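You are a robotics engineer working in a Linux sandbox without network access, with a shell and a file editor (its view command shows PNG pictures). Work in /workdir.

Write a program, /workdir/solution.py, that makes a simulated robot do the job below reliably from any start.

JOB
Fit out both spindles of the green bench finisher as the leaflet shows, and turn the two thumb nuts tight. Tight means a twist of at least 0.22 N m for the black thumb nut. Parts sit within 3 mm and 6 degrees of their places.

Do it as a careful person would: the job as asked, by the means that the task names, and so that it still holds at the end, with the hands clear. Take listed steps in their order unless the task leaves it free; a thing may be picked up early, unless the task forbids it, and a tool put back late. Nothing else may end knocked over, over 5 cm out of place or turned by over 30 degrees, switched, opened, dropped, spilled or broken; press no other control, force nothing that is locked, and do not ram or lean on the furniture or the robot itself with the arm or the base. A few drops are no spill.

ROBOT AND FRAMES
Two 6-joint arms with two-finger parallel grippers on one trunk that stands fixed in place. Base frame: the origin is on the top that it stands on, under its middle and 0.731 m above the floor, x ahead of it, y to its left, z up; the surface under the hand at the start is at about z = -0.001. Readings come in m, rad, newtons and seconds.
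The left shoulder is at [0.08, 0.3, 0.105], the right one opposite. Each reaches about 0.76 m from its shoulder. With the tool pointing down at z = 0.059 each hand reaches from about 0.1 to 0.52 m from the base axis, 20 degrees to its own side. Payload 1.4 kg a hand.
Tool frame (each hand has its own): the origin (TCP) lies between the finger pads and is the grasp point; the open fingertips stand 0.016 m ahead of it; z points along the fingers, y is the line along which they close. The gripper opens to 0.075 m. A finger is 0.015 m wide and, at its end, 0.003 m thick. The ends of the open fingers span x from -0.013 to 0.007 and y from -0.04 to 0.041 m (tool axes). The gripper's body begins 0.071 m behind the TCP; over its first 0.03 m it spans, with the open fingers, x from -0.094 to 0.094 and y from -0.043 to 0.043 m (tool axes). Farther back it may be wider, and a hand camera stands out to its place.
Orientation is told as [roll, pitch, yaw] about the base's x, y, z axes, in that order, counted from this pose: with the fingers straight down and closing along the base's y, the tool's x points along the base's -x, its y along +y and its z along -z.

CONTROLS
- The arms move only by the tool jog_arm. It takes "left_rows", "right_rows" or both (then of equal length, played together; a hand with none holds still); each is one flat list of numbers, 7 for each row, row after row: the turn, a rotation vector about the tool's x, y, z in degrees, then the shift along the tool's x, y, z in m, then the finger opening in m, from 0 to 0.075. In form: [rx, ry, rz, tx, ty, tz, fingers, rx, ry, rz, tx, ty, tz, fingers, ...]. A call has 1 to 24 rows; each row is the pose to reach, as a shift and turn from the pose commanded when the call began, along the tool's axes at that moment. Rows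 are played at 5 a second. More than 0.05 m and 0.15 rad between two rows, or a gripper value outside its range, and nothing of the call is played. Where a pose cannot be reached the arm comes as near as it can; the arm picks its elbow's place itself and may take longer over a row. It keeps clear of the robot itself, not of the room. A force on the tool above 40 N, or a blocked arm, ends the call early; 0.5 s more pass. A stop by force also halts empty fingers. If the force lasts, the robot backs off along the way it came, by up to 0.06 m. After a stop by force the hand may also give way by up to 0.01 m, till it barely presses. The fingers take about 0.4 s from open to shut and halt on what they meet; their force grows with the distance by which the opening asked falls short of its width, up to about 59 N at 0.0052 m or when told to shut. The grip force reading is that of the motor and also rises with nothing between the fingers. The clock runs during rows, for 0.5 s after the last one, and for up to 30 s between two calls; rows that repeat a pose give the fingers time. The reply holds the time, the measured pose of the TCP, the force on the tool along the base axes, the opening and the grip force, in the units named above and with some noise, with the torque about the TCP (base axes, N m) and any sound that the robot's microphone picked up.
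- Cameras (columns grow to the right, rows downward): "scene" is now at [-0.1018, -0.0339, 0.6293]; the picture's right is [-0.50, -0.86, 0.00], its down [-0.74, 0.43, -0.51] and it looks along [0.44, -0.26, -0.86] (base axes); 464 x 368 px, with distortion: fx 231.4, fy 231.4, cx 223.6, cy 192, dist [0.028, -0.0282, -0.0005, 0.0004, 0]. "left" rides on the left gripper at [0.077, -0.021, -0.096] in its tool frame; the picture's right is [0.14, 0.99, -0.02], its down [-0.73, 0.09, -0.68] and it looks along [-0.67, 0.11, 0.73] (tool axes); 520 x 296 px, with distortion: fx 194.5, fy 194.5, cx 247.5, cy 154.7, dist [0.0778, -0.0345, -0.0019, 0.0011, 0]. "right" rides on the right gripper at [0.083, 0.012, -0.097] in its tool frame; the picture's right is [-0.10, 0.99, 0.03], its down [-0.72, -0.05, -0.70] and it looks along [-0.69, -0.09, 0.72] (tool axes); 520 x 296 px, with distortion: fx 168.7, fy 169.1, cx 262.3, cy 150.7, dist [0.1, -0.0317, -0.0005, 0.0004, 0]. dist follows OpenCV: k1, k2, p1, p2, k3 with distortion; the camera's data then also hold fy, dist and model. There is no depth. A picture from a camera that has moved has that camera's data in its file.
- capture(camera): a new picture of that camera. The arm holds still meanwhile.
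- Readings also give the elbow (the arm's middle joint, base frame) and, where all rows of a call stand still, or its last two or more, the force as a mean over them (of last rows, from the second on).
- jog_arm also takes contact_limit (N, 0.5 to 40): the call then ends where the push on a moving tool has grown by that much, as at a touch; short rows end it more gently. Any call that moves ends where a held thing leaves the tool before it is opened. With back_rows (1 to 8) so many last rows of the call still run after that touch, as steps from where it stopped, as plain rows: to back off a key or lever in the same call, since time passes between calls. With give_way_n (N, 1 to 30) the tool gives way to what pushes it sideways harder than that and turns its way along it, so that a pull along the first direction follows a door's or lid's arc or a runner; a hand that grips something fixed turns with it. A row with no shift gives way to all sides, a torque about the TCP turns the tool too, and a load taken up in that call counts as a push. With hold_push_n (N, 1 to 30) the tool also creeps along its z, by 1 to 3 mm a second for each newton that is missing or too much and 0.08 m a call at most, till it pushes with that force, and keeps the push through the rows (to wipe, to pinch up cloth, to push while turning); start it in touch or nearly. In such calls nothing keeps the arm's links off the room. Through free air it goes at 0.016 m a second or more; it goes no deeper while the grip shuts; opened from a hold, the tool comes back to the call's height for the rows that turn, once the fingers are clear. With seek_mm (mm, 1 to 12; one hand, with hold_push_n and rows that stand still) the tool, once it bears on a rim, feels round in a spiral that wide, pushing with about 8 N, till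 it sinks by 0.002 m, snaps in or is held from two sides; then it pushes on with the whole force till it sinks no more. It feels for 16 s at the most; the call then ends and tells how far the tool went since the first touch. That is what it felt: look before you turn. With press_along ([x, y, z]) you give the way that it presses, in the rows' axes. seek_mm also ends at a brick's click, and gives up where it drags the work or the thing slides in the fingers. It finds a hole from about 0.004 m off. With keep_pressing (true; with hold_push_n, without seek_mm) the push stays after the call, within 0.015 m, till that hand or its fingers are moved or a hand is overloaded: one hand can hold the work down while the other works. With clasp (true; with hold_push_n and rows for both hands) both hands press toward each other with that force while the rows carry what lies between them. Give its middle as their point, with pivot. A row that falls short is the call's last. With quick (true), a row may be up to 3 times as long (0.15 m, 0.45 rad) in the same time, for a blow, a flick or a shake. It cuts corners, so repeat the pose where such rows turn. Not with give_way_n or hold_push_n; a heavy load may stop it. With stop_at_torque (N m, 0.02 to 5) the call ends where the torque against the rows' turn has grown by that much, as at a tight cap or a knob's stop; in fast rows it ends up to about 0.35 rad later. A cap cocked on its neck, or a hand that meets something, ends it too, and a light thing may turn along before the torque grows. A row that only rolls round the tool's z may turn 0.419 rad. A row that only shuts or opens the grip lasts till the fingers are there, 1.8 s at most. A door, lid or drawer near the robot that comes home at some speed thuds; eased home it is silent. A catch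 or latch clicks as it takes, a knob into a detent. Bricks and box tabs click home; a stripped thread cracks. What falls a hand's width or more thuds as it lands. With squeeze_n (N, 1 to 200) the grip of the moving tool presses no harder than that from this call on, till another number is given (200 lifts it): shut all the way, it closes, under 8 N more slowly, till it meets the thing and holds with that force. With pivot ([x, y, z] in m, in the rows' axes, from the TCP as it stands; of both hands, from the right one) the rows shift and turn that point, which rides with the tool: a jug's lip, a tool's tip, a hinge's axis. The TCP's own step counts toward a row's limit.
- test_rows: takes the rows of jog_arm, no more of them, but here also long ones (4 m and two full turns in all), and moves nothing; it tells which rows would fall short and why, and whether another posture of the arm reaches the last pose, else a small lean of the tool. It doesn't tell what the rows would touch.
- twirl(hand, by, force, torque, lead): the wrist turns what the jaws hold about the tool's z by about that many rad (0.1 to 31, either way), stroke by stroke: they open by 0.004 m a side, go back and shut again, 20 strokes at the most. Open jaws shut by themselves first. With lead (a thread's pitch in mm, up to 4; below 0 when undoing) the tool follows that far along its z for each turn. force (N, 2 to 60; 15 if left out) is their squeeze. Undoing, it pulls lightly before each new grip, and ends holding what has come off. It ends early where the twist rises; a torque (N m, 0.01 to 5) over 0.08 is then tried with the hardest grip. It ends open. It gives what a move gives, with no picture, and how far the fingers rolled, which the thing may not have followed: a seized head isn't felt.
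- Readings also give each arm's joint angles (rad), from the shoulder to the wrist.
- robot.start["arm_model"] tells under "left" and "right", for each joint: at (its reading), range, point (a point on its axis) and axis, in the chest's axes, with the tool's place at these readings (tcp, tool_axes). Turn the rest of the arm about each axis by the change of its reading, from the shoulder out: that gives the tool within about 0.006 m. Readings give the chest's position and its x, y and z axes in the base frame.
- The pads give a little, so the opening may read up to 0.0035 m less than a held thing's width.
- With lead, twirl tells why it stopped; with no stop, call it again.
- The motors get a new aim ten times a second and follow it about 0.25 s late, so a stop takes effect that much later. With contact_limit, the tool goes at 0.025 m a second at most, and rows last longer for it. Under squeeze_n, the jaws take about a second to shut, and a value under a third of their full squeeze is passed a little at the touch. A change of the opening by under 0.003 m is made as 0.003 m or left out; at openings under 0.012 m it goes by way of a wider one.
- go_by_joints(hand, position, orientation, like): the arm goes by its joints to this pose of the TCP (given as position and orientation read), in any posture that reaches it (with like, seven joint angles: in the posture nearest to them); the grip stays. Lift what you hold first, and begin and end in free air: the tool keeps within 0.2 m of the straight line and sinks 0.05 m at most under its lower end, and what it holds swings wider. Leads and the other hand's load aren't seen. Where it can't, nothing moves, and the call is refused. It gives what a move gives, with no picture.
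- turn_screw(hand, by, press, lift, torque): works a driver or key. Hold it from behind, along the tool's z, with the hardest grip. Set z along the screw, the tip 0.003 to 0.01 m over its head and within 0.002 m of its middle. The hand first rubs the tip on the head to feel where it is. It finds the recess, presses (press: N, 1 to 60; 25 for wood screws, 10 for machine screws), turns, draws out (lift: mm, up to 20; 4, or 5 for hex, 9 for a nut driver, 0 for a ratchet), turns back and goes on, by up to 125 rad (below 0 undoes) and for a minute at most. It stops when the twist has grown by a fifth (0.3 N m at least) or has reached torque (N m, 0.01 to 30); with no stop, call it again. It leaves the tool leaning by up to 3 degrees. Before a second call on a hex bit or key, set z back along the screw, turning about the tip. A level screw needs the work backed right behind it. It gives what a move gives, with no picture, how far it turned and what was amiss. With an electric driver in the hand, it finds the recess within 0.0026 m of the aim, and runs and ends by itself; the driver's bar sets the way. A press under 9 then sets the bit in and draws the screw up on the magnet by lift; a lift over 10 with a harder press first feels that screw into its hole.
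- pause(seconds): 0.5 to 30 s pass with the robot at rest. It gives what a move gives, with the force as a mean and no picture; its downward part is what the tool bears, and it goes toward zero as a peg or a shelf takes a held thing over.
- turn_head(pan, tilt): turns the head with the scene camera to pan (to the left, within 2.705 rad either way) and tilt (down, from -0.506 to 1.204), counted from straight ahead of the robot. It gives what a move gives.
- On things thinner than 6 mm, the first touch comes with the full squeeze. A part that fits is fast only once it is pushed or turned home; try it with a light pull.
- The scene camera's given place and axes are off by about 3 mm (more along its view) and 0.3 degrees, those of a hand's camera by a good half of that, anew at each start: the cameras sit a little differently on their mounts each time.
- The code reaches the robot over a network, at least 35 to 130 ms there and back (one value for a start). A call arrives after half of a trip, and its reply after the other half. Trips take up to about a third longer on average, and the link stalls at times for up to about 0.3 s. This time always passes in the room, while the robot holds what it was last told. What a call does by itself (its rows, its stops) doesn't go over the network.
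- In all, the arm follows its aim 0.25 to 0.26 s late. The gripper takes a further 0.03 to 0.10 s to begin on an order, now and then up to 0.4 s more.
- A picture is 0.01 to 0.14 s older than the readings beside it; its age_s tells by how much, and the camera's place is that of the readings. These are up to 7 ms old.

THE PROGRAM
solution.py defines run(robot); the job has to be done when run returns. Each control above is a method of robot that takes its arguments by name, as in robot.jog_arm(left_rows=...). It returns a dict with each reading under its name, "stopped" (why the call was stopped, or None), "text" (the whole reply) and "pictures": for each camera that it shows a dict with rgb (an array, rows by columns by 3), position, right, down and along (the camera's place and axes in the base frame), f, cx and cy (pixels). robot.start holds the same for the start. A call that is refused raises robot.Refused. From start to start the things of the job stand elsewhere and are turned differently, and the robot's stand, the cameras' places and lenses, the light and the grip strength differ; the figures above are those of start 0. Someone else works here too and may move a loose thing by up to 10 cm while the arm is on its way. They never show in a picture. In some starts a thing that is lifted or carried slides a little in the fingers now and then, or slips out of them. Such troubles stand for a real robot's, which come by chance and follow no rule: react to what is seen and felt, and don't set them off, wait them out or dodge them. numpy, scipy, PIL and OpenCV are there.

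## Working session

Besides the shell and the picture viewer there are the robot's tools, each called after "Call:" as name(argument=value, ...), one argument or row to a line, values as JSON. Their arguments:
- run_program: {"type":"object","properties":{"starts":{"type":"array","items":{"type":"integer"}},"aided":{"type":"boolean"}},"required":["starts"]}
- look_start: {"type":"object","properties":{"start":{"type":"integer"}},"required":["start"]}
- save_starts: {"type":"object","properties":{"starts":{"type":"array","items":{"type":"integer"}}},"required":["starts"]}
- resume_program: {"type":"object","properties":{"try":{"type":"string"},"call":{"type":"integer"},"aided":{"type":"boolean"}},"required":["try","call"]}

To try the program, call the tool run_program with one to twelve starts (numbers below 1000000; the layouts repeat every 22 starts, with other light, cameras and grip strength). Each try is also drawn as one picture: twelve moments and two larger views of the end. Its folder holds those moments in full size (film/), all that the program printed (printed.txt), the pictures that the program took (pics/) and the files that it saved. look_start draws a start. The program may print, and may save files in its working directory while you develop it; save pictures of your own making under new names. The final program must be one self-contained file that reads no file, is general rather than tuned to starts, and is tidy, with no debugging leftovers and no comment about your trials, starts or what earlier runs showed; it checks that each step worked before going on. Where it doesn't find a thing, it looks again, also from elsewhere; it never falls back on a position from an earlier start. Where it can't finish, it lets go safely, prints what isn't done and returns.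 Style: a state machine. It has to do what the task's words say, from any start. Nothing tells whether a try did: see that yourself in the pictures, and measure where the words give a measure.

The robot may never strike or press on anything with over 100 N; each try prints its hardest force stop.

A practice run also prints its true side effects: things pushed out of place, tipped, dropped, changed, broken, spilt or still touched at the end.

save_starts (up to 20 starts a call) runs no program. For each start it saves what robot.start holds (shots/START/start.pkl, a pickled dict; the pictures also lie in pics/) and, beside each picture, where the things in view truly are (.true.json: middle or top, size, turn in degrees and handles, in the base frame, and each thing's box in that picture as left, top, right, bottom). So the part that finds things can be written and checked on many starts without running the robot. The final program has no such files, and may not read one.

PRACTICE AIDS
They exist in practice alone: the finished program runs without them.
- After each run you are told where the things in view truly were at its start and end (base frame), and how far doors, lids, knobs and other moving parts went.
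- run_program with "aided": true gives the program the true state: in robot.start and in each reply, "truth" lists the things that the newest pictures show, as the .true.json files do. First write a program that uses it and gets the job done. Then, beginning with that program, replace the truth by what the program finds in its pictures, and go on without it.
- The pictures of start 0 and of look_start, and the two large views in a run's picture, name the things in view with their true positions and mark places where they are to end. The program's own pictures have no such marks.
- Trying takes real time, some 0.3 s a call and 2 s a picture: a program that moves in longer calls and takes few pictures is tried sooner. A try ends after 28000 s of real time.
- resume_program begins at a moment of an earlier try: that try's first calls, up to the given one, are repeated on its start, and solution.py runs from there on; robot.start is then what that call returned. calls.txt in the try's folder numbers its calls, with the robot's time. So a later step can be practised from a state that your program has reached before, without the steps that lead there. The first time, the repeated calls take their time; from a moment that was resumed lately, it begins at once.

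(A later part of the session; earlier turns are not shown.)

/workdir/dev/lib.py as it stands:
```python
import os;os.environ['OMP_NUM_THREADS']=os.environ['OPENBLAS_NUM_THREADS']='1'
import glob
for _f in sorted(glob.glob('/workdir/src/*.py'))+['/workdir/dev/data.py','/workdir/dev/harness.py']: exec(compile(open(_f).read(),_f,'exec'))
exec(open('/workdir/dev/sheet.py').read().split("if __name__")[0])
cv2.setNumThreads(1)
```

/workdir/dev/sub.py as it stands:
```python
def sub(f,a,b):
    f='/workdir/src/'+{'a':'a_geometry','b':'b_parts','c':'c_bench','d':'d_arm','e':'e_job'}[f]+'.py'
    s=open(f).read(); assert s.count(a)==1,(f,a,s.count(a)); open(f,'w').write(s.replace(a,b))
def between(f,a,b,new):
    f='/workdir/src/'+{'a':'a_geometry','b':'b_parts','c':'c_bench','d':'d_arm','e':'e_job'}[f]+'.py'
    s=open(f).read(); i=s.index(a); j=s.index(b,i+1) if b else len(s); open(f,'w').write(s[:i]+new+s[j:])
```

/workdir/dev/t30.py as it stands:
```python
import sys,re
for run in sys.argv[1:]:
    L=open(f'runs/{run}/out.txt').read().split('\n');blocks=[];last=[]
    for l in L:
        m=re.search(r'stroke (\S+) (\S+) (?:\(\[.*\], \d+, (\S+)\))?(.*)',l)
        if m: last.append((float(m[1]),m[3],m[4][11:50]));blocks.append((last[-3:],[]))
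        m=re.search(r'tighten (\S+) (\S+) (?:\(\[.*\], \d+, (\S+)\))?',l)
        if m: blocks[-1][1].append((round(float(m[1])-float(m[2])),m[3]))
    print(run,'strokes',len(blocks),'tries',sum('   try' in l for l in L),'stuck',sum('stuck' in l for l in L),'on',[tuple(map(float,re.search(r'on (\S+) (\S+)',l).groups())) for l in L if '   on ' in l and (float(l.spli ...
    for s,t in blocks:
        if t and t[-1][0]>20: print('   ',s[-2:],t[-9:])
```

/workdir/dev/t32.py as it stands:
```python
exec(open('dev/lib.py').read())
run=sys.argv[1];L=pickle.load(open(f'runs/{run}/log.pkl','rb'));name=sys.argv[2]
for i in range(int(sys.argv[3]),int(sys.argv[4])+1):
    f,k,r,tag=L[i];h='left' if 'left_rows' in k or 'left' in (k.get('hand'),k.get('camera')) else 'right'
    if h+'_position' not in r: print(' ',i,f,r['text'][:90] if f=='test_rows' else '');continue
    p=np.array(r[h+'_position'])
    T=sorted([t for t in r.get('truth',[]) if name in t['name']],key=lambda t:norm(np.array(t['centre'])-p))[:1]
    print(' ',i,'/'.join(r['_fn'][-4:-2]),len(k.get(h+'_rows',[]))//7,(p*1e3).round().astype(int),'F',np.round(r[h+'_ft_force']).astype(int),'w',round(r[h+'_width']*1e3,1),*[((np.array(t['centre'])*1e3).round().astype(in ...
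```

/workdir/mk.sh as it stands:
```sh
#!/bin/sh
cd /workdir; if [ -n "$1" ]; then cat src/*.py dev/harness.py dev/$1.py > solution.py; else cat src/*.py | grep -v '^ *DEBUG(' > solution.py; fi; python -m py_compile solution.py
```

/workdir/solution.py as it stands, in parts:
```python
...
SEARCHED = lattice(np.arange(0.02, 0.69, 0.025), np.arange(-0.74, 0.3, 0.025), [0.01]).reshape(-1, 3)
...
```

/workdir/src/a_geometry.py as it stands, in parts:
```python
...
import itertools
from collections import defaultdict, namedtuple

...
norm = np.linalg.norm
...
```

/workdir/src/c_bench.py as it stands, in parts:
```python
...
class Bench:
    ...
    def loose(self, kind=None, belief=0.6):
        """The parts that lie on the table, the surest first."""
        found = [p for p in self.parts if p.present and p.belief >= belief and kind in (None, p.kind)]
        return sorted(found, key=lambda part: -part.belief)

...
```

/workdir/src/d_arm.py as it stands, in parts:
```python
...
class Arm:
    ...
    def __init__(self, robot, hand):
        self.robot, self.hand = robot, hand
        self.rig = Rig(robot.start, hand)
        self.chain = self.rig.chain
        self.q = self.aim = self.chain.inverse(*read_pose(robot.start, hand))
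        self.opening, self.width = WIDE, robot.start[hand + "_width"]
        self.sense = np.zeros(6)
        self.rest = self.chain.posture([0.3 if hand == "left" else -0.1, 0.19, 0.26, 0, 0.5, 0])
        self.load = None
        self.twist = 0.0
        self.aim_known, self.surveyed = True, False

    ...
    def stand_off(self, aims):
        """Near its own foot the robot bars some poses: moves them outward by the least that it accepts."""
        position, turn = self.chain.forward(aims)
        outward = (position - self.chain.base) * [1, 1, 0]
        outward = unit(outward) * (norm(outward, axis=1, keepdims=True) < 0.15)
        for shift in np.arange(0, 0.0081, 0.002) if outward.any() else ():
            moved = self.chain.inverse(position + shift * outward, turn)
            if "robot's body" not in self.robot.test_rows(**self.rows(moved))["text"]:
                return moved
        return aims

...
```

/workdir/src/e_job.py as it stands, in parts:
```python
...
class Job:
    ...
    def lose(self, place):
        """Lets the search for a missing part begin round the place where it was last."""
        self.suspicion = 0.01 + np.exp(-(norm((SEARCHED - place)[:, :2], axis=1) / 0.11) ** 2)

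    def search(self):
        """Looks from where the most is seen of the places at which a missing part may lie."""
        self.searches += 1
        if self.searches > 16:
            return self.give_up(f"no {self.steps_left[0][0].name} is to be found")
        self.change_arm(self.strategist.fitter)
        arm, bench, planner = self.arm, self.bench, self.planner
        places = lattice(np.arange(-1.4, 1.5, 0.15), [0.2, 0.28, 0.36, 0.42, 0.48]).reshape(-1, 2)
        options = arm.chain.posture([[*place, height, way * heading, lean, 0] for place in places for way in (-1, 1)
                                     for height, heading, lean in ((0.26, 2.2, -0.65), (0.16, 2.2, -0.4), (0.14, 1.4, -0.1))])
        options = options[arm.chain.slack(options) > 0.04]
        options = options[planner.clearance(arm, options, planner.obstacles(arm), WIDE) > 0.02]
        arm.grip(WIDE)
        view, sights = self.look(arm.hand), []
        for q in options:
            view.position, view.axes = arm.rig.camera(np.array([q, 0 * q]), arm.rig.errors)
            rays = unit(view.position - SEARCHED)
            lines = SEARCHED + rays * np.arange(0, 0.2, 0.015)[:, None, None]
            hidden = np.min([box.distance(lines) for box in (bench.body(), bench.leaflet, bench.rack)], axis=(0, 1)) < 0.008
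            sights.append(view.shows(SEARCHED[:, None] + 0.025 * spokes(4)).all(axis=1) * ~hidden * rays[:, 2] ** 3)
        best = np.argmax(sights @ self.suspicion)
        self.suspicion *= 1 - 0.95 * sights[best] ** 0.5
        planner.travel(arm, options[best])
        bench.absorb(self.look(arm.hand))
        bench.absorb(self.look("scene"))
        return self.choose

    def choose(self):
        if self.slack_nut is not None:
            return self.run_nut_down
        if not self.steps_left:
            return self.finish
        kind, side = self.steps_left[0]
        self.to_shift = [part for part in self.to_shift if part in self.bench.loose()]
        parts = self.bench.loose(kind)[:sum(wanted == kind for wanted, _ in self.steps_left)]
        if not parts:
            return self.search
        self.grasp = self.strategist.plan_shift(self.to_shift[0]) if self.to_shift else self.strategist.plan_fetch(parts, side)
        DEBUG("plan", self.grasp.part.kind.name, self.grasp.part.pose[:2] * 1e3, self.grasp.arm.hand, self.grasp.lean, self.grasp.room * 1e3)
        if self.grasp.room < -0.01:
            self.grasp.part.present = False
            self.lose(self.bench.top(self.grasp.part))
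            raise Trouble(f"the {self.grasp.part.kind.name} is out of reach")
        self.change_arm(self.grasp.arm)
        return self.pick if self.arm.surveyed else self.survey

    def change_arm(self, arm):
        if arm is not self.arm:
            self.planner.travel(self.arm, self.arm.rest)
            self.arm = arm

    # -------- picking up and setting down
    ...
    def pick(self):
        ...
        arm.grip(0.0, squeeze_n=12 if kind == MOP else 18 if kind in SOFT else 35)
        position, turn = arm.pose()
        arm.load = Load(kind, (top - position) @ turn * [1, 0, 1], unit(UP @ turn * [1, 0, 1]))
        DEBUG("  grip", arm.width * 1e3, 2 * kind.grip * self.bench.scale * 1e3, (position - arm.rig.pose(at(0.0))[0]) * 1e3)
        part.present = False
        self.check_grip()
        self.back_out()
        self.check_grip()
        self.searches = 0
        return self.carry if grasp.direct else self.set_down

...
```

```bash
cd /workdir && python - <<'E'
exec(open('dev/sub.py').read())
sub('a','from collections import defaultdict, namedtuple','from collections import Counter, defaultdict, namedtuple')
sub('e','''        self.suspicion = 0.01 + np.exp(-(norm((SEARCHED - place)[:, :2], axis=1) / 0.11) ** 2)
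''','''        self.suspicion = 0.01 + np.exp(-(norm((SEARCHED - place)[:, :2], axis=1) / 0.11) ** 2)
        self.searches = 0
''')
sub('e','if self.searches > 16:','if self.searches > 20:')
between('e','''        parts = self.bench.loose(kind)[:sum(''','''            return self.search''','''        wanted = Counter(other for other, _ in self.steps_left)
        parts = self.bench.loose(kind)[:wanted[kind]]
        if not parts or self.searches < 3 and wanted - Counter(part.kind for part in self.bench.loose()):
''')
sub('e','''        self.searches = 0
        return self.carry''','''        return self.carry''')
sub('e','''            self.arm = arm
''','''            self.arm, arm.aim_known = arm, False
''')
sub('d','self.aim_known, self.surveyed = True, False','self.aim_known = self.surveyed = False')
sub('d','''                return moved
''','''                self.aim_known &= not shift
                return moved
''')
E
cat > dev/rs.sh <<'E'
#!/bin/sh
# summary of a batch
for d in /workdir/runs/$1_start*; do echo "$(basename $d): $(tail -1 $d/printed.txt | cut -c1-${2:-420})"; done
E
chmod +x dev/rs.sh; ./mk.sh full
```

```text
(no output)
```

Call:
run_program(
  starts=[23,28,24,27,29,31,55,35,37,38,40,41],
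  aided=true,
)

```text
start 23: the program ran to its end; ended at 1549 s after 765 calls; force stops 0; side effects: none; picture: runs/025_start23/film.png
truly, at the start (base frame, m): steel flange middle [0.277, -0.009, -0.005], turned -19.0 degrees; red sanding drum middle [0.281, -0.443, 0.006], turned 119.0 degrees; blue spacer middle [0.28, 0.107, -0.002], turned 28.0 degrees; yellow sanding drum middle [0.222, -0.092, 0.004], turned -156.0 degrees; blue spacer middle [0.271, -0.152, -0.002], turned -49.0 degrees; brass burnishing disc middle [0.48, -0.381, -0.002], turned 25.0 degrees; steel flange middle [0.543, 0.044, -0.005], turned -10.0 degrees; black round brush middle [0.409, -0.004, 0.008], turned -161.0 degrees; white felt mop middle [0.396, 0.122, 0.0], turned -50.0 degrees; blue spacer middle [0.143, 0.098, -0.002], turned -37.0 degrees; brown round brush middle [0.269, -0.345, 0.008], turned -83.0 degrees; steel flange middle [0.463, -0.27, -0.005], turned 132.0 degrees; black thumb nut middle [0.149, -0.287, -0.001], turned -4.0 degrees; black thumb nut middle [0.449, -0.079, -0.001], turned -122.0 degrees; pink buckle strap middle [0.424, 0.295, 0.019], turned 5.0 degrees; pink heel cup middle [0.413, 0.371, 0.014], turned 5.0 degrees
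truly, at the end (base frame, m): red sanding drum middle [0.381, -0.151, 0.07], turned 76.0 degrees; blue spacer middle [0.381, -0.151, 0.133], turned -118.0 degrees; yellow sanding drum middle [0.381, -0.151, 0.113], turned 171.0 degrees; blue spacer middle [0.393, -0.287, 0.115], turned -74.0 degrees; brass burnishing disc middle [0.38, -0.151, 0.148], turned -80.0 degrees; steel flange middle [0.381, -0.151, 0.16], turned -74.0 degrees; steel flange middle [0.392, -0.286, 0.161], turned 95.0 degrees; black round brush middle [0.393, -0.287, 0.072], turned -71.0 degrees; white felt mop middle [0.393, -0.287, 0.099], turned -110.0 degrees; blue spacer middle [0.381, -0.15, 0.093], turned 143.0 degrees; brown round brush middle [0.392, -0.287, 0.14], turned -53.0 degrees; steel flange middle [0.38, -0.151, 0.05], turned 120.0 degrees; black thumb nut middle [0.381, -0.151, 0.174], turned 22.0 degrees; black thumb nut middle [0.392, -0.287, 0.175], turned 44.0 degrees; right black outsole middle [0.257, 0.373, 0.009], turned 5.0 degrees; right cork midsole middle [0.265, 0.275, -0.002], turned 5.0 degrees
left; 0; None

start 28: the program ran to its end; ended at 1959 s after 979 calls; force stops 0; side effects: none; picture: runs/025_start28/film.png
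truly, at the start (base frame, m): steel flange middle [0.481, -0.026, 0.0], turned -97.0 degrees; red sanding drum middle [0.292, -0.13, 0.011], turned -115.0 degrees; blue spacer middle [0.514, 0.081, 0.003], turned -174.0 degrees; yellow sanding drum middle [0.363, -0.079, 0.009], turned 176.0 degrees; blue spacer middle [0.121, -0.012, 0.003], turned 8.0 degrees; brass burnishing disc middle [0.146, -0.316, 0.003], turned -19.0 degrees; steel flange middle [0.469, -0.112, 0.0], turned -50.0 degrees; steel flange middle [0.41, -0.04, 0.0], turned -102.0 degrees; black round brush middle [0.242, -0.224, 0.013], turned 61.0 degrees; white felt mop middle [0.127, -0.158, 0.005], turned 64.0 degrees; blue spacer middle [0.447, -0.45, 0.003], turned 131.0 degrees; brown round brush middle [0.087, -0.439, 0.013], turned -86.0 degrees; steel flange middle [0.47, -0.232, 0.0], turned 54.0 degrees; black thumb nut middle [0.329, 0.016, 0.004], turned -42.0 degrees; black thumb nut middle [0.174, -0.534, 0.004], turned -3.0 degrees; pink buckle strap middle [0.473, 0.265, 0.026], turned 0.0 degrees
truly, at the end (base frame, m): steel flange middle [0.391, -0.313, 0.17], turned -137.0 degrees; red sanding drum middle [0.391, -0.175, 0.077], turned -135.0 degrees; blue spacer middle [0.391, -0.174, 0.141], turned 103.0 degrees; yellow sanding drum middle [0.391, -0.174, 0.121], turned -138.0 degrees; blue spacer middle [0.392, -0.174, 0.1], turned 120.0 degrees; brass burnishing disc middle [0.391, -0.174, 0.156], turned -58.0 degrees; steel flange middle [0.391, -0.314, 0.057], turned 57.0 degrees; steel flange middle [0.391, -0.174, 0.057], turned -121.0 degrees; black round brush middle [0.391, -0.313, 0.079], turned 32.0 degrees; white felt mop middle [0.391, -0.314, 0.106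], turned -91.0 degrees; blue spacer middle [0.391, -0.314, 0.123], turned 148.0 degrees; brown round brush middle [0.391, -0.314, 0.148], turned 174.0 degrees; steel flange middle [0.392, -0.174, 0.169], turned 103.0 degrees; black thumb nut middle [0.392, -0.174, 0.183], turned -40.0 degrees; black thumb nut middle [0.391, -0.314, 0.183], turned -115.0 degrees; right black outsole middle [0.335, 0.369, 0.013], turned 18.0 degrees
left; 0; None; !40 pick: the flange is not where it was; !93 pick: the right arm was stopped in row 6 (right hand): the held thing left the tool; the command; !109 pick: the right arm was stopped in row 6 (right hand): the held thing left the tool; the command; !403 pick: the right arm was short of its aim; !410 pick: the right arm was short of its aim; !417 pick: the right arm was short of its aim; !427 pick: the right arm was short of its aim; !507 pick: the flange is not in the fingers

start 24: the program ran to its end; ended at 1689 s after 827 calls; force stops 0; side effects: none; picture: runs/025_start24/film.png
truly, at the start (base frame, m): steel flange middle [0.231, -0.221, 0.004], turned 104.0 degrees; red sanding drum middle [0.202, -0.052, 0.015], turned -54.0 degrees; blue spacer middle [0.463, 0.099, 0.007], turned 80.0 degrees; yellow sanding drum middle [0.321, -0.034, 0.013], turned -79.0 degrees; blue spacer middle [0.155, -0.509, 0.007], turned -125.0 degrees; brass burnishing disc middle [0.389, 0.027, 0.007], turned 48.0 degrees; steel flange middle [0.426, -0.185, 0.004], turned 173.0 degrees; steel flange middle [0.117, -0.448, 0.004], turned -61.0 degrees; black round brush middle [0.18, -0.275, 0.017], turned -55.0 degrees; white felt mop middle [0.213, 0.074, 0.009], turned 163.0 degrees; blue spacer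 middle [0.456, -0.47, 0.007], turned -129.0 degrees; brown round brush middle [0.348, -0.377, 0.017], turned 66.0 degrees; black thumb nut middle [0.092, -0.152, 0.008], turned 62.0 degrees; black thumb nut middle [0.305, 0.016, 0.008], turned -171.0 degrees; pink buckle strap middle [0.382, 0.307, 0.032], turned 4.0 degrees; pink flower strap middle [0.39, 0.211, 0.026], turned 4.0 degrees
truly, at the end (base frame, m): steel flange middle [0.348, -0.277, 0.173], turned -166.0 degrees; red sanding drum middle [0.336, -0.139, 0.081], turned -62.0 degrees; blue spacer middle [0.336, -0.139, 0.145], turned 58.0 degrees; yellow sanding drum middle [0.337, -0.139, 0.124], turned -42.0 degrees; blue spacer middle [0.337, -0.139, 0.103], turned -36.0 degrees; brass burnishing disc middle [0.337, -0.139, 0.16], turned 137.0 degrees; steel flange middle [0.336, -0.139, 0.172], turned 30.0 degrees; black round brush middle [0.348, -0.277, 0.083], turned -9.0 degrees; white felt mop middle [0.348, -0.277, 0.11], turned 95.0 degrees; brown round brush middle [0.348, -0.278, 0.151], turned -27.0 degrees; black thumb nut middle [0.337, -0.139, 0.186], turned -112.0 degrees; black thumb nut middle [0.348, -0.277, 0.187], turned -129.0 degrees; right black outsole middle [0.224, 0.403, 0.018], turned 8.0 degrees; right cork midsole middle [0.261, 0.284, 0.006], turned 28.0 degrees; pink buckle strap middle [0.382, 0.307, 0.032], turned 4.0 degrees; pink heel cup middle [0.37, 0.395, 0.027], turned 4.0 degrees
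left; 0; None; !427 pick: the right arm was stopped in row 6 (right hand): the held thing left the tool; the command; !451 pick: the right arm was stopped in row 6 (right hand): the held thing left the tool; the command

start 27: the program ran to its end; ended at 1546 s after 782 calls; force stops 0; side effects: none; picture: runs/025_start27/film.png
truly, at the start (base frame, m): steel flange middle [0.204, -0.492, 0.004], turned -22.0 degrees; red sanding drum middle [0.076, -0.462, 0.015], turned 143.0 degrees; blue spacer middle [0.159, -0.614, 0.007], turned 35.0 degrees; yellow sanding drum middle [0.275, -0.207, 0.013], turned 172.0 degrees; blue spacer middle [0.158, -0.166, 0.007], turned -173.0 degrees; brass burnishing disc middle [0.162, -0.302, 0.007], turned 136.0 degrees; steel flange middle [0.439, -0.254, 0.004], turned 28.0 degrees; steel flange middle [0.384, -0.136, 0.004], turned 112.0 degrees; white felt mop middle [0.452, -0.059, 0.009], turned 166.0 degrees; blue spacer middle [0.086, -0.138, 0.007], turned 4.0 degrees; brown round brush middle [0.286, -0.666, 0.018], turned 89.0 degrees; steel flange middle [0.419, -0.578, 0.004], turned 173.0 degrees; black thumb nut middle [0.434, -0.366, 0.008], turned -56.0 degrees; black thumb nut middle [0.257, -0.078, 0.008], turned 113.0 degrees; pink heel cup middle [0.448, 0.207, 0.026], turned -2.0 degrees; right black outsole middle [0.283, 0.231, 0.017], turned -5.0 degrees
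truly, at the end (base frame, m): red sanding drum middle [0.356, -0.313, 0.086], turned 23.0 degrees; blue spacer middle [0.356, -0.313, 0.11], turned -137.0 degrees; yellow sanding drum middle [0.356, -0.312, 0.132], turned 145.0 degrees; blue spacer middle [0.356, -0.312, 0.154], turned -38.0 degrees; brass burnishing disc middle [0.356, -0.312, 0.17], turned 60.0 degrees; steel flange middle [0.351, -0.461, 0.185], turned -14.0 degrees; black round brush middle [0.351, -0.461, 0.088], turned 12.0 degrees; white felt mop middle [0.352, -0.461, 0.117], turned -6.0 degrees; blue spacer middle [0.351, -0.461, 0.135], turned 27.0 degrees; brown round brush middle [0.352, -0.461, 0.161], turned 124.0 degrees; steel flange middle [0.356, -0.312, 0.184], turned -177.0 degrees; black thumb nut middle [0.356, -0.312, 0.198], turned 4.0 degrees; black thumb nut middle [0.351, -0.461, 0.199], turned 5.0 degrees; right black outsole middle [0.283, 0.231, 0.017], turned -5.0 degrees; pink heel cup middle [0.448, 0.207, 0.026], turned -2.0 degrees; left black outsole middle [0.306, 0.585, 0.017], turned -2.0 degrees
left; 0; None; !61 pick: the flange is not in the fingers

start 29: the program ran to its end; ended at 1367 s after 689 calls; force stops 0; side effects: none; picture: runs/025_start29/film.png
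truly, at the start (base frame, m): steel flange middle [0.499, -0.017, -0.002], turned -78.0 degrees; red sanding drum middle [0.208, -0.323, 0.008], turned 136.0 degrees; blue spacer middle [0.332, 0.067, 0.0], turned -54.0 degrees; yellow sanding drum middle [0.439, 0.074, 0.006], turned -14.0 degrees; blue spacer middle [0.103, -0.1, 0.0], turned 2.0 degrees; brass burnishing disc middle [0.487, -0.164, 0.001], turned 152.0 degrees; steel flange middle [0.147, -0.534, -0.002], turned -130.0 degrees; steel flange middle [0.251, 0.077, -0.002], turned 52.0 degrees; black round brush middle [0.358, -0.032, 0.01], turned -127.0 degrees; white felt mop middle [0.307, -0.158, 0.003], turned 162.0 degrees; blue spacer middle [0.409, -0.424, 0.0], turned -43.0 degrees; brown round brush middle [0.288, -0.387, 0.01], turned 67.0 degrees; steel flange middle [0.461, -0.419, -0.002], turned 48.0 degrees; black thumb nut middle [0.272, -0.107, 0.002], turned -173.0 degrees; black thumb nut middle [0.462, -0.258, 0.002], turned -165.0 degrees; pink buckle strap middle [0.462, 0.272, 0.025], turned 1.0 degrees
truly, at the end (base frame, m): steel flange middle [0.386, -0.173, 0.159], turned -86.0 degrees; red sanding drum middle [0.386, -0.173, 0.071], turned -146.0 degrees; blue spacer middle [0.388, -0.306, 0.115], turned -109.0 degrees; yellow sanding drum middle [0.386, -0.172, 0.113], turned -148.0 degrees; blue spacer middle [0.386, -0.173, 0.093], turned 83.0 degrees; brass burnishing disc middle [0.387, -0.173, 0.147], turned -163.0 degrees; black round brush middle [0.388, -0.306, 0.073], turned -33.0 degrees; white felt mop middle [0.388, -0.306, 0.099], turned 162.0 degrees; blue spacer middle [0.386, -0.172, 0.133], turned -110.0 degrees; brown round brush middle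 [0.389, -0.306, 0.139], turned 97.0 degrees; steel flange middle [0.387, -0.306, 0.16], turned 57.0 degrees; black thumb nut middle [0.387, -0.173, 0.172], turned -40.0 degrees; black thumb nut middle [0.388, -0.306, 0.173], turned -114.0 degrees; right black outsole middle [0.288, 0.382, 0.011], turned 6.0 degrees; right cork midsole middle [0.302, 0.262, 0.0], turned 1.0 degrees; pink heel cup middle [0.456, 0.357, 0.02], turned 1.0 degrees
left; 0; None

start 31: the program ran to its end; ended at 1471 s after 734 calls; force stops 0; side effects: none; picture: runs/025_start31/film.png
truly, at the start (base frame, m): steel flange middle [0.189, -0.186, 0.003], turned -1.0 degrees; red sanding drum middle [0.243, -0.114, 0.013], turned -77.0 degrees; yellow sanding drum middle [0.164, -0.049, 0.011], turned -152.0 degrees; blue spacer middle [0.486, -0.478, 0.005], turned 72.0 degrees; brass burnishing disc middle [0.48, -0.13, 0.006], turned -95.0 degrees; steel flange middle [0.204, -0.456, 0.003], turned -111.0 degrees; steel flange middle [0.254, -0.18, 0.003], turned -151.0 degrees; black round brush middle [0.304, -0.536, 0.015], turned -70.0 degrees; white felt mop middle [0.613, -0.611, 0.008], turned 81.0 degrees; blue spacer middle [0.113, -0.458, 0.005], turned -124.0 degrees; brown round brush middle [0.278, -0.324, 0.015], turned -46.0 degrees; steel flange middle [0.562, -0.042, 0.003], turned -143.0 degrees; black thumb nut middle [0.424, -0.15, 0.007], turned -101.0 degrees; black thumb nut middle [0.461, -0.027, 0.007], turned 109.0 degrees; pink heel cup middle [0.472, 0.266, 0.024], turned 1.0 degrees; pink buckle strap middle [0.478, 0.183, 0.03], turned 1.0 degrees
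truly, at the end (base frame, m): red sanding drum middle [0.404, -0.261, 0.076], turned -83.0 degrees; blue spacer middle [0.404, -0.262, 0.137], turned -176.0 degrees; yellow sanding drum middle [0.404, -0.262, 0.118], turned -127.0 degrees; blue spacer middle [0.405, -0.395, 0.12], turned 46.0 degrees; brass burnishing disc middle [0.403, -0.262, 0.152], turned -76.0 degrees; steel flange middle [0.403, -0.262, 0.164], turned 173.0 degrees; black round brush middle [0.406, -0.395, 0.078], turned -39.0 degrees; white felt mop middle [0.405, -0.395, 0.104], turned 66.0 degrees; blue spacer middle [0.404, -0.261, 0.098], turned -13.0 degrees; brown round brush middle [0.406, -0.395, 0.143], turned -41.0 degrees; steel flange middle [0.405, -0.394, 0.164], turned 111.0 degrees; black thumb nut middle [0.404, -0.262, 0.177], turned -129.0 degrees; black thumb nut middle [0.405, -0.395, 0.177], turned 12.0 degrees; right black outsole middle [0.275, 0.278, 0.017], turned -18.0 degrees; right cork midsole middle [0.318, 0.173, 0.005], turned 1.0 degrees; pink heel cup middle [0.472, 0.266, 0.024], turned 1.0 degrees
left; 0; None

start 55: the program ran to its end; ended at 1617 s after 793 calls; force stops 0; side effects: none; picture: runs/025_start55/film.png
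truly, at the start (base frame, m): steel flange middle [0.351, -0.124, -0.005], turned -136.0 degrees; red sanding drum middle [0.477, -0.285, 0.006], turned 145.0 degrees; blue spacer middle [0.584, -0.031, -0.002], turned 143.0 degrees; yellow sanding drum middle [0.159, -0.05, 0.004], turned 70.0 degrees; blue spacer middle [0.115, -0.497, -0.002], turned 122.0 degrees; brass burnishing disc middle [0.176, -0.323, -0.002], turned 161.0 degrees; steel flange middle [0.192, -0.437, -0.005], turned 1.0 degrees; steel flange middle [0.509, 0.008, -0.005], turned -1.0 degrees; black round brush middle [0.237, -0.261, 0.008], turned 21.0 degrees; white felt mop middle [0.465, -0.09, 0.0], turned 49.0 degrees; blue spacer middle [0.315, -0.033, -0.002], turned 87.0 degrees; brown round brush middle [0.368, -0.514, 0.008], turned 151.0 degrees; steel flange middle [0.476, -0.388, -0.005], turned -154.0 degrees; black thumb nut middle [0.372, -0.053, -0.001], turned -2.0 degrees; black thumb nut middle [0.45, -0.562, -0.001], turned 45.0 degrees; pink heel cup middle [0.439, 0.315, 0.015], turned 3.0 degrees
truly, at the end (base frame, m): steel flange middle [0.387, -0.208, 0.164], turned -82.0 degrees; red sanding drum middle [0.387, -0.208, 0.072], turned 153.0 degrees; blue spacer middle [0.387, -0.208, 0.136], turned 164.0 degrees; yellow sanding drum middle [0.387, -0.208, 0.116], turned 109.0 degrees; brass burnishing disc middle [0.387, -0.208, 0.151], turned 7.0 degrees; steel flange middle [0.394, -0.347, 0.165], turned -43.0 degrees; black round brush middle [0.394, -0.348, 0.074], turned -6.0 degrees; white felt mop middle [0.394, -0.347, 0.101], turned 152.0 degrees; blue spacer middle [0.387, -0.208, 0.095], turned 60.0 degrees; brown round brush middle [0.393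, -0.347, 0.143], turned -178.0 degrees; black thumb nut middle [0.394, -0.347, 0.179], turned 25.0 degrees; black thumb nut middle [0.388, -0.208, 0.178], turned -166.0 degrees; right black outsole middle [0.284, 0.319, 0.009], turned 3.0 degrees; right cork midsole middle [0.272, 0.225, -0.003], turned -3.0 degrees; pink heel cup middle [0.439, 0.315, 0.015], turned 3.0 degrees; pink buckle strap middle [0.448, 0.235, 0.02], turned 3.0 degrees
left; 0; None

start 35: the program ran to its end; ended at 1592 s after 807 calls; force stops 0; side effects: none; picture: runs/025_start35/film.png
truly, at the start (base frame, m): steel flange middle [0.231, -0.089, -0.003], turned -75.0 degrees; red sanding drum middle [0.277, -0.244, 0.009], turned 131.0 degrees; yellow sanding drum middle [0.127, -0.004, 0.007], turned 142.0 degrees; blue spacer middle [0.25, -0.035, 0.0], turned -59.0 degrees; brass burnishing disc middle [0.375, -0.034, 0.0], turned 179.0 degrees; steel flange middle [0.246, -0.461, -0.003], turned -171.0 degrees; steel flange middle [0.24, -0.172, -0.003], turned -138.0 degrees; black round brush middle [0.16, -0.389, 0.011], turned 180.0 degrees; white felt mop middle [0.131, -0.073, 0.002], turned 71.0 degrees; blue spacer middle [0.429, -0.084, 0.0], turned 21.0 degrees; brown round brush middle [0.344, -0.559, 0.011], turned -101.0 degrees; steel flange middle [0.173, -0.599, -0.003], turned 23.0 degrees; black thumb nut middle [0.286, -0.377, 0.001], turned -143.0 degrees; black thumb nut middle [0.429, -0.525, 0.001], turned -51.0 degrees; pink heel cup middle [0.462, 0.292, 0.019], turned 0.0 degrees; pink buckle strap middle [0.468, 0.205, 0.024], turned 0.0 degrees
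truly, at the end (base frame, m): red sanding drum middle [0.387, -0.23, 0.08], turned 139.0 degrees; blue spacer middle [0.387, -0.381, 0.13], turned 151.0 degrees; yellow sanding drum middle [0.387, -0.23, 0.127], turned 78.0 degrees; blue spacer middle [0.387, -0.23, 0.105], turned -38.0 degrees; brass burnishing disc middle [0.387, -0.23, 0.166], turned 146.0 degrees; steel flange middle [0.387, -0.23, 0.18], turned -155.0 degrees; black round brush middle [0.387, -0.381, 0.082], turned -3.0 degrees; white felt mop middle [0.387, -0.382, 0.112], turned 7.0 degrees; blue spacer middle [0.387, -0.23, 0.15], turned 4.0 degrees; brown round brush middle [0.387, -0.381, 0.157], turned -69.0 degrees; steel flange middle [0.387, -0.381, 0.181], turned -162.0 degrees; black thumb nut middle [0.387, -0.23, 0.195], turned 178.0 degrees; black thumb nut middle [0.387, -0.381, 0.196], turned -50.0 degrees; right black outsole middle [0.308, 0.295, 0.011], turned 0.0 degrees; right cork midsole middle [0.308, 0.197, -0.002], turned 0.0 degrees; pink heel cup middle [0.462, 0.292, 0.019], turned 0.0 degrees
left; 0; None; !642 pick: the thumb nut is not in the fingers

start 37: the program ran to its end; ended at 1454 s after 771 calls; force stops 0; side effects: none; picture: runs/025_start37/film.png
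truly, at the start (base frame, m): steel flange middle [0.469, -0.33, 0.001], turned 170.0 degrees; red sanding drum middle [0.116, -0.03, 0.012], turned 170.0 degrees; blue spacer middle [0.228, -0.132, 0.003], turned 46.0 degrees; yellow sanding drum middle [0.609, 0.191, 0.01], turned 111.0 degrees; brass burnishing disc middle [0.499, -0.273, 0.004], turned 58.0 degrees; steel flange middle [0.349, 0.015, 0.001], turned 118.0 degrees; steel flange middle [0.303, -0.113, 0.001], turned -115.0 degrees; black round brush middle [0.34, -0.371, 0.014], turned -110.0 degrees; white felt mop middle [0.269, 0.088, 0.006], turned 72.0 degrees; blue spacer middle [0.199, -0.027, 0.003], turned 5.0 degrees; brown round brush middle [0.281, -0.241, 0.014], turned -108.0 degrees; steel flange middle [0.445, 0.058, 0.001], turned -97.0 degrees; black thumb nut middle [0.144, -0.233, 0.005], turned -114.0 degrees; black thumb nut middle [0.501, -0.165, 0.005], turned -157.0 degrees; right cream footbed middle [0.344, 0.265, 0.001], turned -2.0 degrees; pink flower strap middle [0.504, 0.274, 0.021], turned -2.0 degrees
truly, at the end (base frame, m): steel flange middle [0.405, -0.213, 0.17], turned -174.0 degrees; red sanding drum middle [0.41, -0.073, 0.077], turned -34.0 degrees; blue spacer middle [0.411, -0.072, 0.1], turned 21.0 degrees; yellow sanding drum middle [0.41, -0.073, 0.121], turned 47.0 degrees; blue spacer middle [0.41, -0.073, 0.142], turned 96.0 degrees; brass burnishing disc middle [0.411, -0.073, 0.157], turned -51.0 degrees; steel flange middle [0.41, -0.073, 0.169], turned 146.0 degrees; black round brush middle [0.404, -0.213, 0.079], turned 51.0 degrees; white felt mop middle [0.405, -0.212, 0.106], turned 28.0 degrees; blue spacer middle [0.405, -0.212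, 0.123], turned -43.0 degrees; brown round brush middle [0.405, -0.212, 0.148], turned 157.0 degrees; steel flange middle [0.411, -0.073, 0.057], turned -95.0 degrees; black thumb nut middle [0.41, -0.073, 0.183], turned -171.0 degrees; black thumb nut middle [0.405, -0.212, 0.184], turned -121.0 degrees; right cork midsole middle [0.336, 0.363, 0.003], turned -2.0 degrees; right cream footbed middle [0.344, 0.265, 0.001], turned -2.0 degrees
left; 0; None; !109 pick: the black brush is not where it was

start 38: the program ran to its end; ended at 1492 s after 756 calls; force stops 0; side effects: none; picture: runs/025_start38/film.png
truly, at the start (base frame, m): steel flange middle [0.369, -0.509, 0.004], turned 29.0 degrees; red sanding drum middle [0.219, -0.07, 0.014], turned -35.0 degrees; blue spacer middle [0.103, -0.014, 0.006], turned -36.0 degrees; yellow sanding drum middle [0.112, 0.089, 0.013], turned 89.0 degrees; blue spacer middle [0.205, -0.145, 0.006], turned 7.0 degrees; brass burnishing disc middle [0.166, -0.305, 0.007], turned 105.0 degrees; steel flange middle [0.402, 0.04, 0.004], turned -40.0 degrees; steel flange middle [0.096, -0.157, 0.004], turned -135.0 degrees; black round brush middle [0.157, -0.454, 0.016], turned 10.0 degrees; white felt mop middle [0.319, 0.028, 0.009], turned 32.0 degrees; blue spacer middle [0.041, -0.072, 0.006], turned -18.0 degrees; brown round brush middle [0.3, -0.397, 0.016], turned -97.0 degrees; steel flange middle [0.069, -0.454, 0.004], turned -118.0 degrees; black thumb nut middle [0.255, 0.015, 0.008], turned -40.0 degrees; black thumb nut middle [0.23, -0.316, 0.008], turned 90.0 degrees; pink buckle strap middle [0.405, 0.29, 0.03], turned 1.0 degrees
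truly, at the end (base frame, m): steel flange middle [0.332, -0.152, 0.168], turned 93.0 degrees; red sanding drum middle [0.331, -0.153, 0.079], turned -61.0 degrees; yellow sanding drum middle [0.332, -0.153, 0.121], turned -142.0 degrees; blue spacer middle [0.332, -0.153, 0.101], turned -2.0 degrees; brass burnishing disc middle [0.331, -0.152, 0.156], turned 83.0 degrees; steel flange middle [0.334, -0.288, 0.169], turned -50.0 degrees; black round brush middle [0.334, -0.288, 0.081], turned 82.0 degrees; white felt mop middle [0.334, -0.288, 0.107], turned -1.0 degrees; blue spacer middle [0.332, -0.153, 0.141], turned 91.0 degrees; brown round brush middle [0.334, -0.289, 0.148], turned -172.0 degrees; steel flange middle [0.334, -0.288, 0.059], turned -79.0 degrees; black thumb nut middle [0.332, -0.153, 0.182], turned 167.0 degrees; black thumb nut middle [0.334, -0.289, 0.183], turned 3.0 degrees; right black outsole middle [0.267, 0.392, 0.016], turned 24.0 degrees; right cork midsole middle [0.222, 0.278, 0.006], turned -4.0 degrees; pink heel cup middle [0.398, 0.373, 0.025], turned 1.0 degrees
left; 0; None; !229 pick: the yellow drum is not in the fingers; !307 pick: the right arm was short of its aim

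start 40: the program ran to its end; ended at 1496 s after 774 calls; force stops 0; side effects: none; picture: runs/025_start40/film.png
truly, at the start (base frame, m): steel flange middle [0.477, -0.141, -0.003], turned 118.0 degrees; red sanding drum middle [0.273, -0.266, 0.008], turned 166.0 degrees; blue spacer middle [0.228, -0.199, -0.001], turned -173.0 degrees; yellow sanding drum middle [0.524, -0.056, 0.006], turned 64.0 degrees; blue spacer middle [0.561, -0.69, -0.001], turned 25.0 degrees; brass burnishing disc middle [0.174, -0.355, 0.0], turned 92.0 degrees; steel flange middle [0.313, -0.133, -0.003], turned -88.0 degrees; black round brush middle [0.339, -0.585, 0.01], turned -76.0 degrees; white felt mop middle [0.155, -0.604, 0.002], turned -12.0 degrees; blue spacer middle [0.141, -0.053, -0.001], turned 116.0 degrees; brown round brush middle [0.228, -0.468, 0.01], turned -16.0 degrees; steel flange middle [0.443, -0.638, -0.003], turned 20.0 degrees; black thumb nut middle [0.142, -0.236, 0.001], turned 61.0 degrees; black thumb nut middle [0.104, -0.469, 0.001], turned -44.0 degrees; right black outsole middle [0.353, 0.247, 0.01], turned -9.0 degrees; pink heel cup middle [0.498, 0.211, 0.018], turned -5.0 degrees
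truly, at the end (base frame, m): red sanding drum middle [0.382, -0.306, 0.075], turned 151.0 degrees; blue spacer middle [0.383, -0.307, 0.098], turned 174.0 degrees; yellow sanding drum middle [0.382, -0.306, 0.12], turned -84.0 degrees; blue spacer middle [0.383, -0.307, 0.141], turned -38.0 degrees; brass burnishing disc middle [0.382, -0.306, 0.156], turned -78.0 degrees; steel flange middle [0.371, -0.449, 0.17], turned 61.0 degrees; black round brush middle [0.372, -0.449, 0.077], turned -57.0 degrees; white felt mop middle [0.372, -0.449, 0.105], turned 38.0 degrees; blue spacer middle [0.372, -0.449, 0.122], turned 22.0 degrees; brown round brush middle [0.371, -0.449, 0.147], turned 17.0 degrees; steel flange middle [0.382, -0.306, 0.169], turned -11.0 degrees; black thumb nut middle [0.371, -0.449, 0.184], turned 155.0 degrees; black thumb nut middle [0.383, -0.307, 0.183], turned -128.0 degrees; right black outsole middle [0.353, 0.247, 0.01], turned -9.0 degrees; right cork midsole middle [0.337, 0.129, -0.001], turned -5.0 degrees; left black outsole middle [0.374, 0.595, 0.01], turned -5.0 degrees
left; 0; None; !259 pick: the brown brush is not in the fingers

start 41: the program ran to its end; ended at 1733 s after 852 calls; force stops 0; side effects: none; picture: runs/025_start41/film.png
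truly, at the start (base frame, m): steel flange middle [0.261, -0.125, -0.002], turned 119.0 degrees; red sanding drum middle [0.295, -0.218, 0.01], turned 117.0 degrees; blue spacer middle [0.525, 0.045, 0.001], turned -128.0 degrees; yellow sanding drum middle [0.252, -0.413, 0.007], turned 170.0 degrees; blue spacer middle [0.38, -0.005, 0.001], turned 13.0 degrees; brass burnishing disc middle [0.342, -0.532, 0.001], turned 22.0 degrees; steel flange middle [0.606, 0.01, -0.002], turned 94.0 degrees; steel flange middle [0.568, -0.487, -0.002], turned 63.0 degrees; black round brush middle [0.363, -0.432, 0.012], turned -18.0 degrees; white felt mop middle [0.182, -0.102, 0.003], turned -71.0 degrees; blue spacer middle [0.143, -0.016, 0.001], turned 1.0 degrees; brown round brush middle [0.275, -0.326, 0.012], turned -74.0 degrees; black thumb nut middle [0.182, -0.297, 0.002], turned -160.0 degrees; black thumb nut middle [0.18, -0.499, 0.002], turned -67.0 degrees; pink buckle strap middle [0.463, 0.267, 0.023], turned 1.0 degrees; pink heel cup middle [0.456, 0.347, 0.018], turned 1.0 degrees
truly, at the end (base frame, m): steel flange middle [0.39, -0.169, 0.059], turned 162.0 degrees; red sanding drum middle [0.389, -0.169, 0.081], turned 114.0 degrees; blue spacer middle [0.39, -0.168, 0.151], turned -106.0 degrees; yellow sanding drum middle [0.39, -0.169, 0.128], turned -46.0 degrees; blue spacer middle [0.39, -0.17, 0.106], turned -9.0 degrees; brass burnishing disc middle [0.389, -0.168, 0.167], turned -129.0 degrees; steel flange middle [0.389, -0.169, 0.181], turned -140.0 degrees; steel flange middle [0.392, -0.32, 0.182], turned 63.0 degrees; black round brush middle [0.392, -0.32, 0.083], turned -8.0 degrees; white felt mop middle [0.392, -0.32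, 0.113], turned -121.0 degrees; blue spacer middle [0.393, -0.32, 0.131], turned -68.0 degrees; brown round brush middle [0.392, -0.32, 0.158], turned -59.0 degrees; steel flange middle [0.392, -0.321, 0.059], turned 140.0 degrees; black thumb nut middle [0.39, -0.169, 0.196], turned -58.0 degrees; black thumb nut middle [0.392, -0.32, 0.197], turned -63.0 degrees; right black outsole middle [0.287, 0.383, 0.011], turned -1.0 degrees
left; 0; None
```

```bash
cd /workdir; grep -B3 TROUBLE runs/025_start28/out.txt | cut -c1-130; python dev/t32.py 025_start28 flange 91 93; python dev/t32.py 025_start28 flange 107 109;  python dev/t32.py 025_start28 flange 504 507; grep -B3 TROUBLE runs/025_start24/out.txt | cut -c1-130;  grep -B3 TROUBLE runs/025_start38/out.txt | cut -c1-130; python dev/t30.py $(cd runs; ls -d 025_*) | tr -d "'" | grep -v "^ "
```

```text
@ 38 plan flange [478.2 -25.4] right -0.38 7.71
TROUBLE 40 Trouble in pick: the flange is not where it was
--
@ 85 plan flange [ 465.9 -111.8] right 0.3 14.8
  spot 0.38 [-0.8  1.4  0. ]
  grip 35.3 37.02 [ 1.  -1.4  0. ]
TROUBLE 93 Trouble in pick: the right arm was stopped in row 6 (right hand): the held thing left the tool; the commanded pose is n
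@ 96 @ 102 plan flange [ 465.4 -231.7] right 0.15 12.52
  spot 0.46 [-0.9 -0.2 -0. ]
  grip 35.5 37.0 [0.7 2.2 2. ]
TROUBLE 109 Trouble in pick: the right arm was stopped in row 6 (right hand): the held thing left the tool; the commanded pose is 
--
   try [ 0.7 -1.6  0. ] [ 0.3 -1.9  0. ] [ 2.2 -1.2 -8.3] 20.12 ([393, -174, 190], 4, 103.0)
   on 0.5 0.06 [ 1.  -0.8  0. ]
@ 394 plan brass disc [ 141.4 -314.4] right -0.55 5.9
TROUBLE 403 Trouble in pick: the right arm was short of its aim
@ 404 plan brass disc [ 141.4 -314.4] right -0.1 2.81
TROUBLE 410 Trouble in pick: the right arm was short of its aim
@ 411 plan brass disc [ 141.4 -314.4] right -0.6 5.92
TROUBLE 417 Trouble in pick: the right arm was short of its aim
@ 418 plan brass disc [ 141.4 -314.4] right -0.1 2.81
  spot 0.89 [ 0.2 -0.4  0. ]
TROUBLE 427 Trouble in pick: the right arm was short of its aim
--
@ 499 plan flange [532.3 -19.2] left 0.5 0.69
  spot 0.1 [-4.5  5.7  0. ]
  grip 0.0 37.09 [ 1.1 -8.   3.4]
TROUBLE 507 Trouble in pick: the flange is not in the fingers
  91 settle/nudge 2 [ 468 -106   19] F [2 0 3] w 50.9 ([469, -112, 0], 0)  
  92 drive/pick 3 [ 468 -107   17] F [1 0 4] w 35.3 ([469, -114, 0], 0)  
  93 back_out/follow 6 [ 465 -108   80] F [0 0 0] w 1.4 ([476, -113, 0], 0) stopped in row 6 (right hand): the held thing left the tool; the comma 
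  107 pick/follow 6 [ 470 -229   16] F [1 1 3] w 50.9 ([470, -232, 0], 0)  
  108 drive/pick 3 [ 470 -229   16] F [-2  0  3] w 35.5 ([470, -231, 0], 0)  
  109 back_out/follow 6 [ 467 -230   78] F [0 0 0] w 12.0 ([472, -228, 0], 0) stopped in row 6 (right hand): the held thing left the tool; the comma 
  504 pick/follow 6 [532 -14  12] F [-12   6   0] w 50.9 ([574, -15, 0], 0)  
  505 settle/nudge 2 [532 -14  12] F [-11   6   1] w 50.9 ([574, -15, 0], 0)  
  506 settle/nudge 2 [532 -14  12] F [-10   5   1] w 50.9 ([574, -15, 0], 0)  
  507 drive/pick 3 [536 -20  11] F [-7  4  2] w 0.0 ([575, -16, 0], 0)  
@ 416 plan flange [ 230. -220.] right -0.38 21.82
  spot 0.87 [0.4 0.4 0. ]
  grip 35.6 36.83 [-0.7 -1.9  0.5]
TROUBLE 427 Trouble in pick: the right arm was stopped in row 6 (right hand): the held thing left the tool; the commanded pose is 
@ 430 @ 439 plan flange [ 234.  -210.6] right -0.38 21.82
  spot 0.85 [-0.2 -0.2  0. ]
  grip 35.6 36.84 [-1.2 -1.5  0.8]
TROUBLE 451 Trouble in pick: the right arm was stopped in row 6 (right hand): the held thing left the tool; the commanded pose is 
@ 223 plan yellow drum [107.8  89.4] right -0.38 19.54
  spot 0.9 [-1.   0.2 -0. ]
  grip 0.0 40.05 [ 2.4  0.6 -1.2]
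TROUBLE 229 Trouble in pick: the yellow drum is not in the fingers
--
   on 0.76 0.01 [ 2.  -0.3 -0. ]
@ 303 plan spacer [ 37.  -71.4] right -0.55 5.87
  spot 0.83 [ 0.3 -0.9  0. ]
TROUBLE 307 Trouble in pick: the right arm was short of its aim
025_start23 strokes 34 tries 19 stuck 4 on []
025_start24 strokes 42 tries 18 stuck 3 on []
025_start27 strokes 37 tries 19 stuck 0 on []
025_start28 strokes 41 tries 31 stuck 4 on []
025_start29 strokes 30 tries 17 stuck 7 on [(0.44, 0.0), (0.37, 0.0)]
025_start31 strokes 35 tries 23 stuck 2 on [(0.44, 0.0)]
025_start35 strokes 40 tries 19 stuck 4 on []
025_start37 strokes 37 tries 22 stuck 4 on []
025_start38 strokes 36 tries 19 stuck 5 on []
025_start40 strokes 37 tries 23 stuck 0 on []
025_start41 strokes 48 tries 17 stuck 2 on []
025_start55 strokes 38 tries 18 stuck 4 on [(0.35, 0.0), (0.36, 0.0), (0.44, 0.09)]
```

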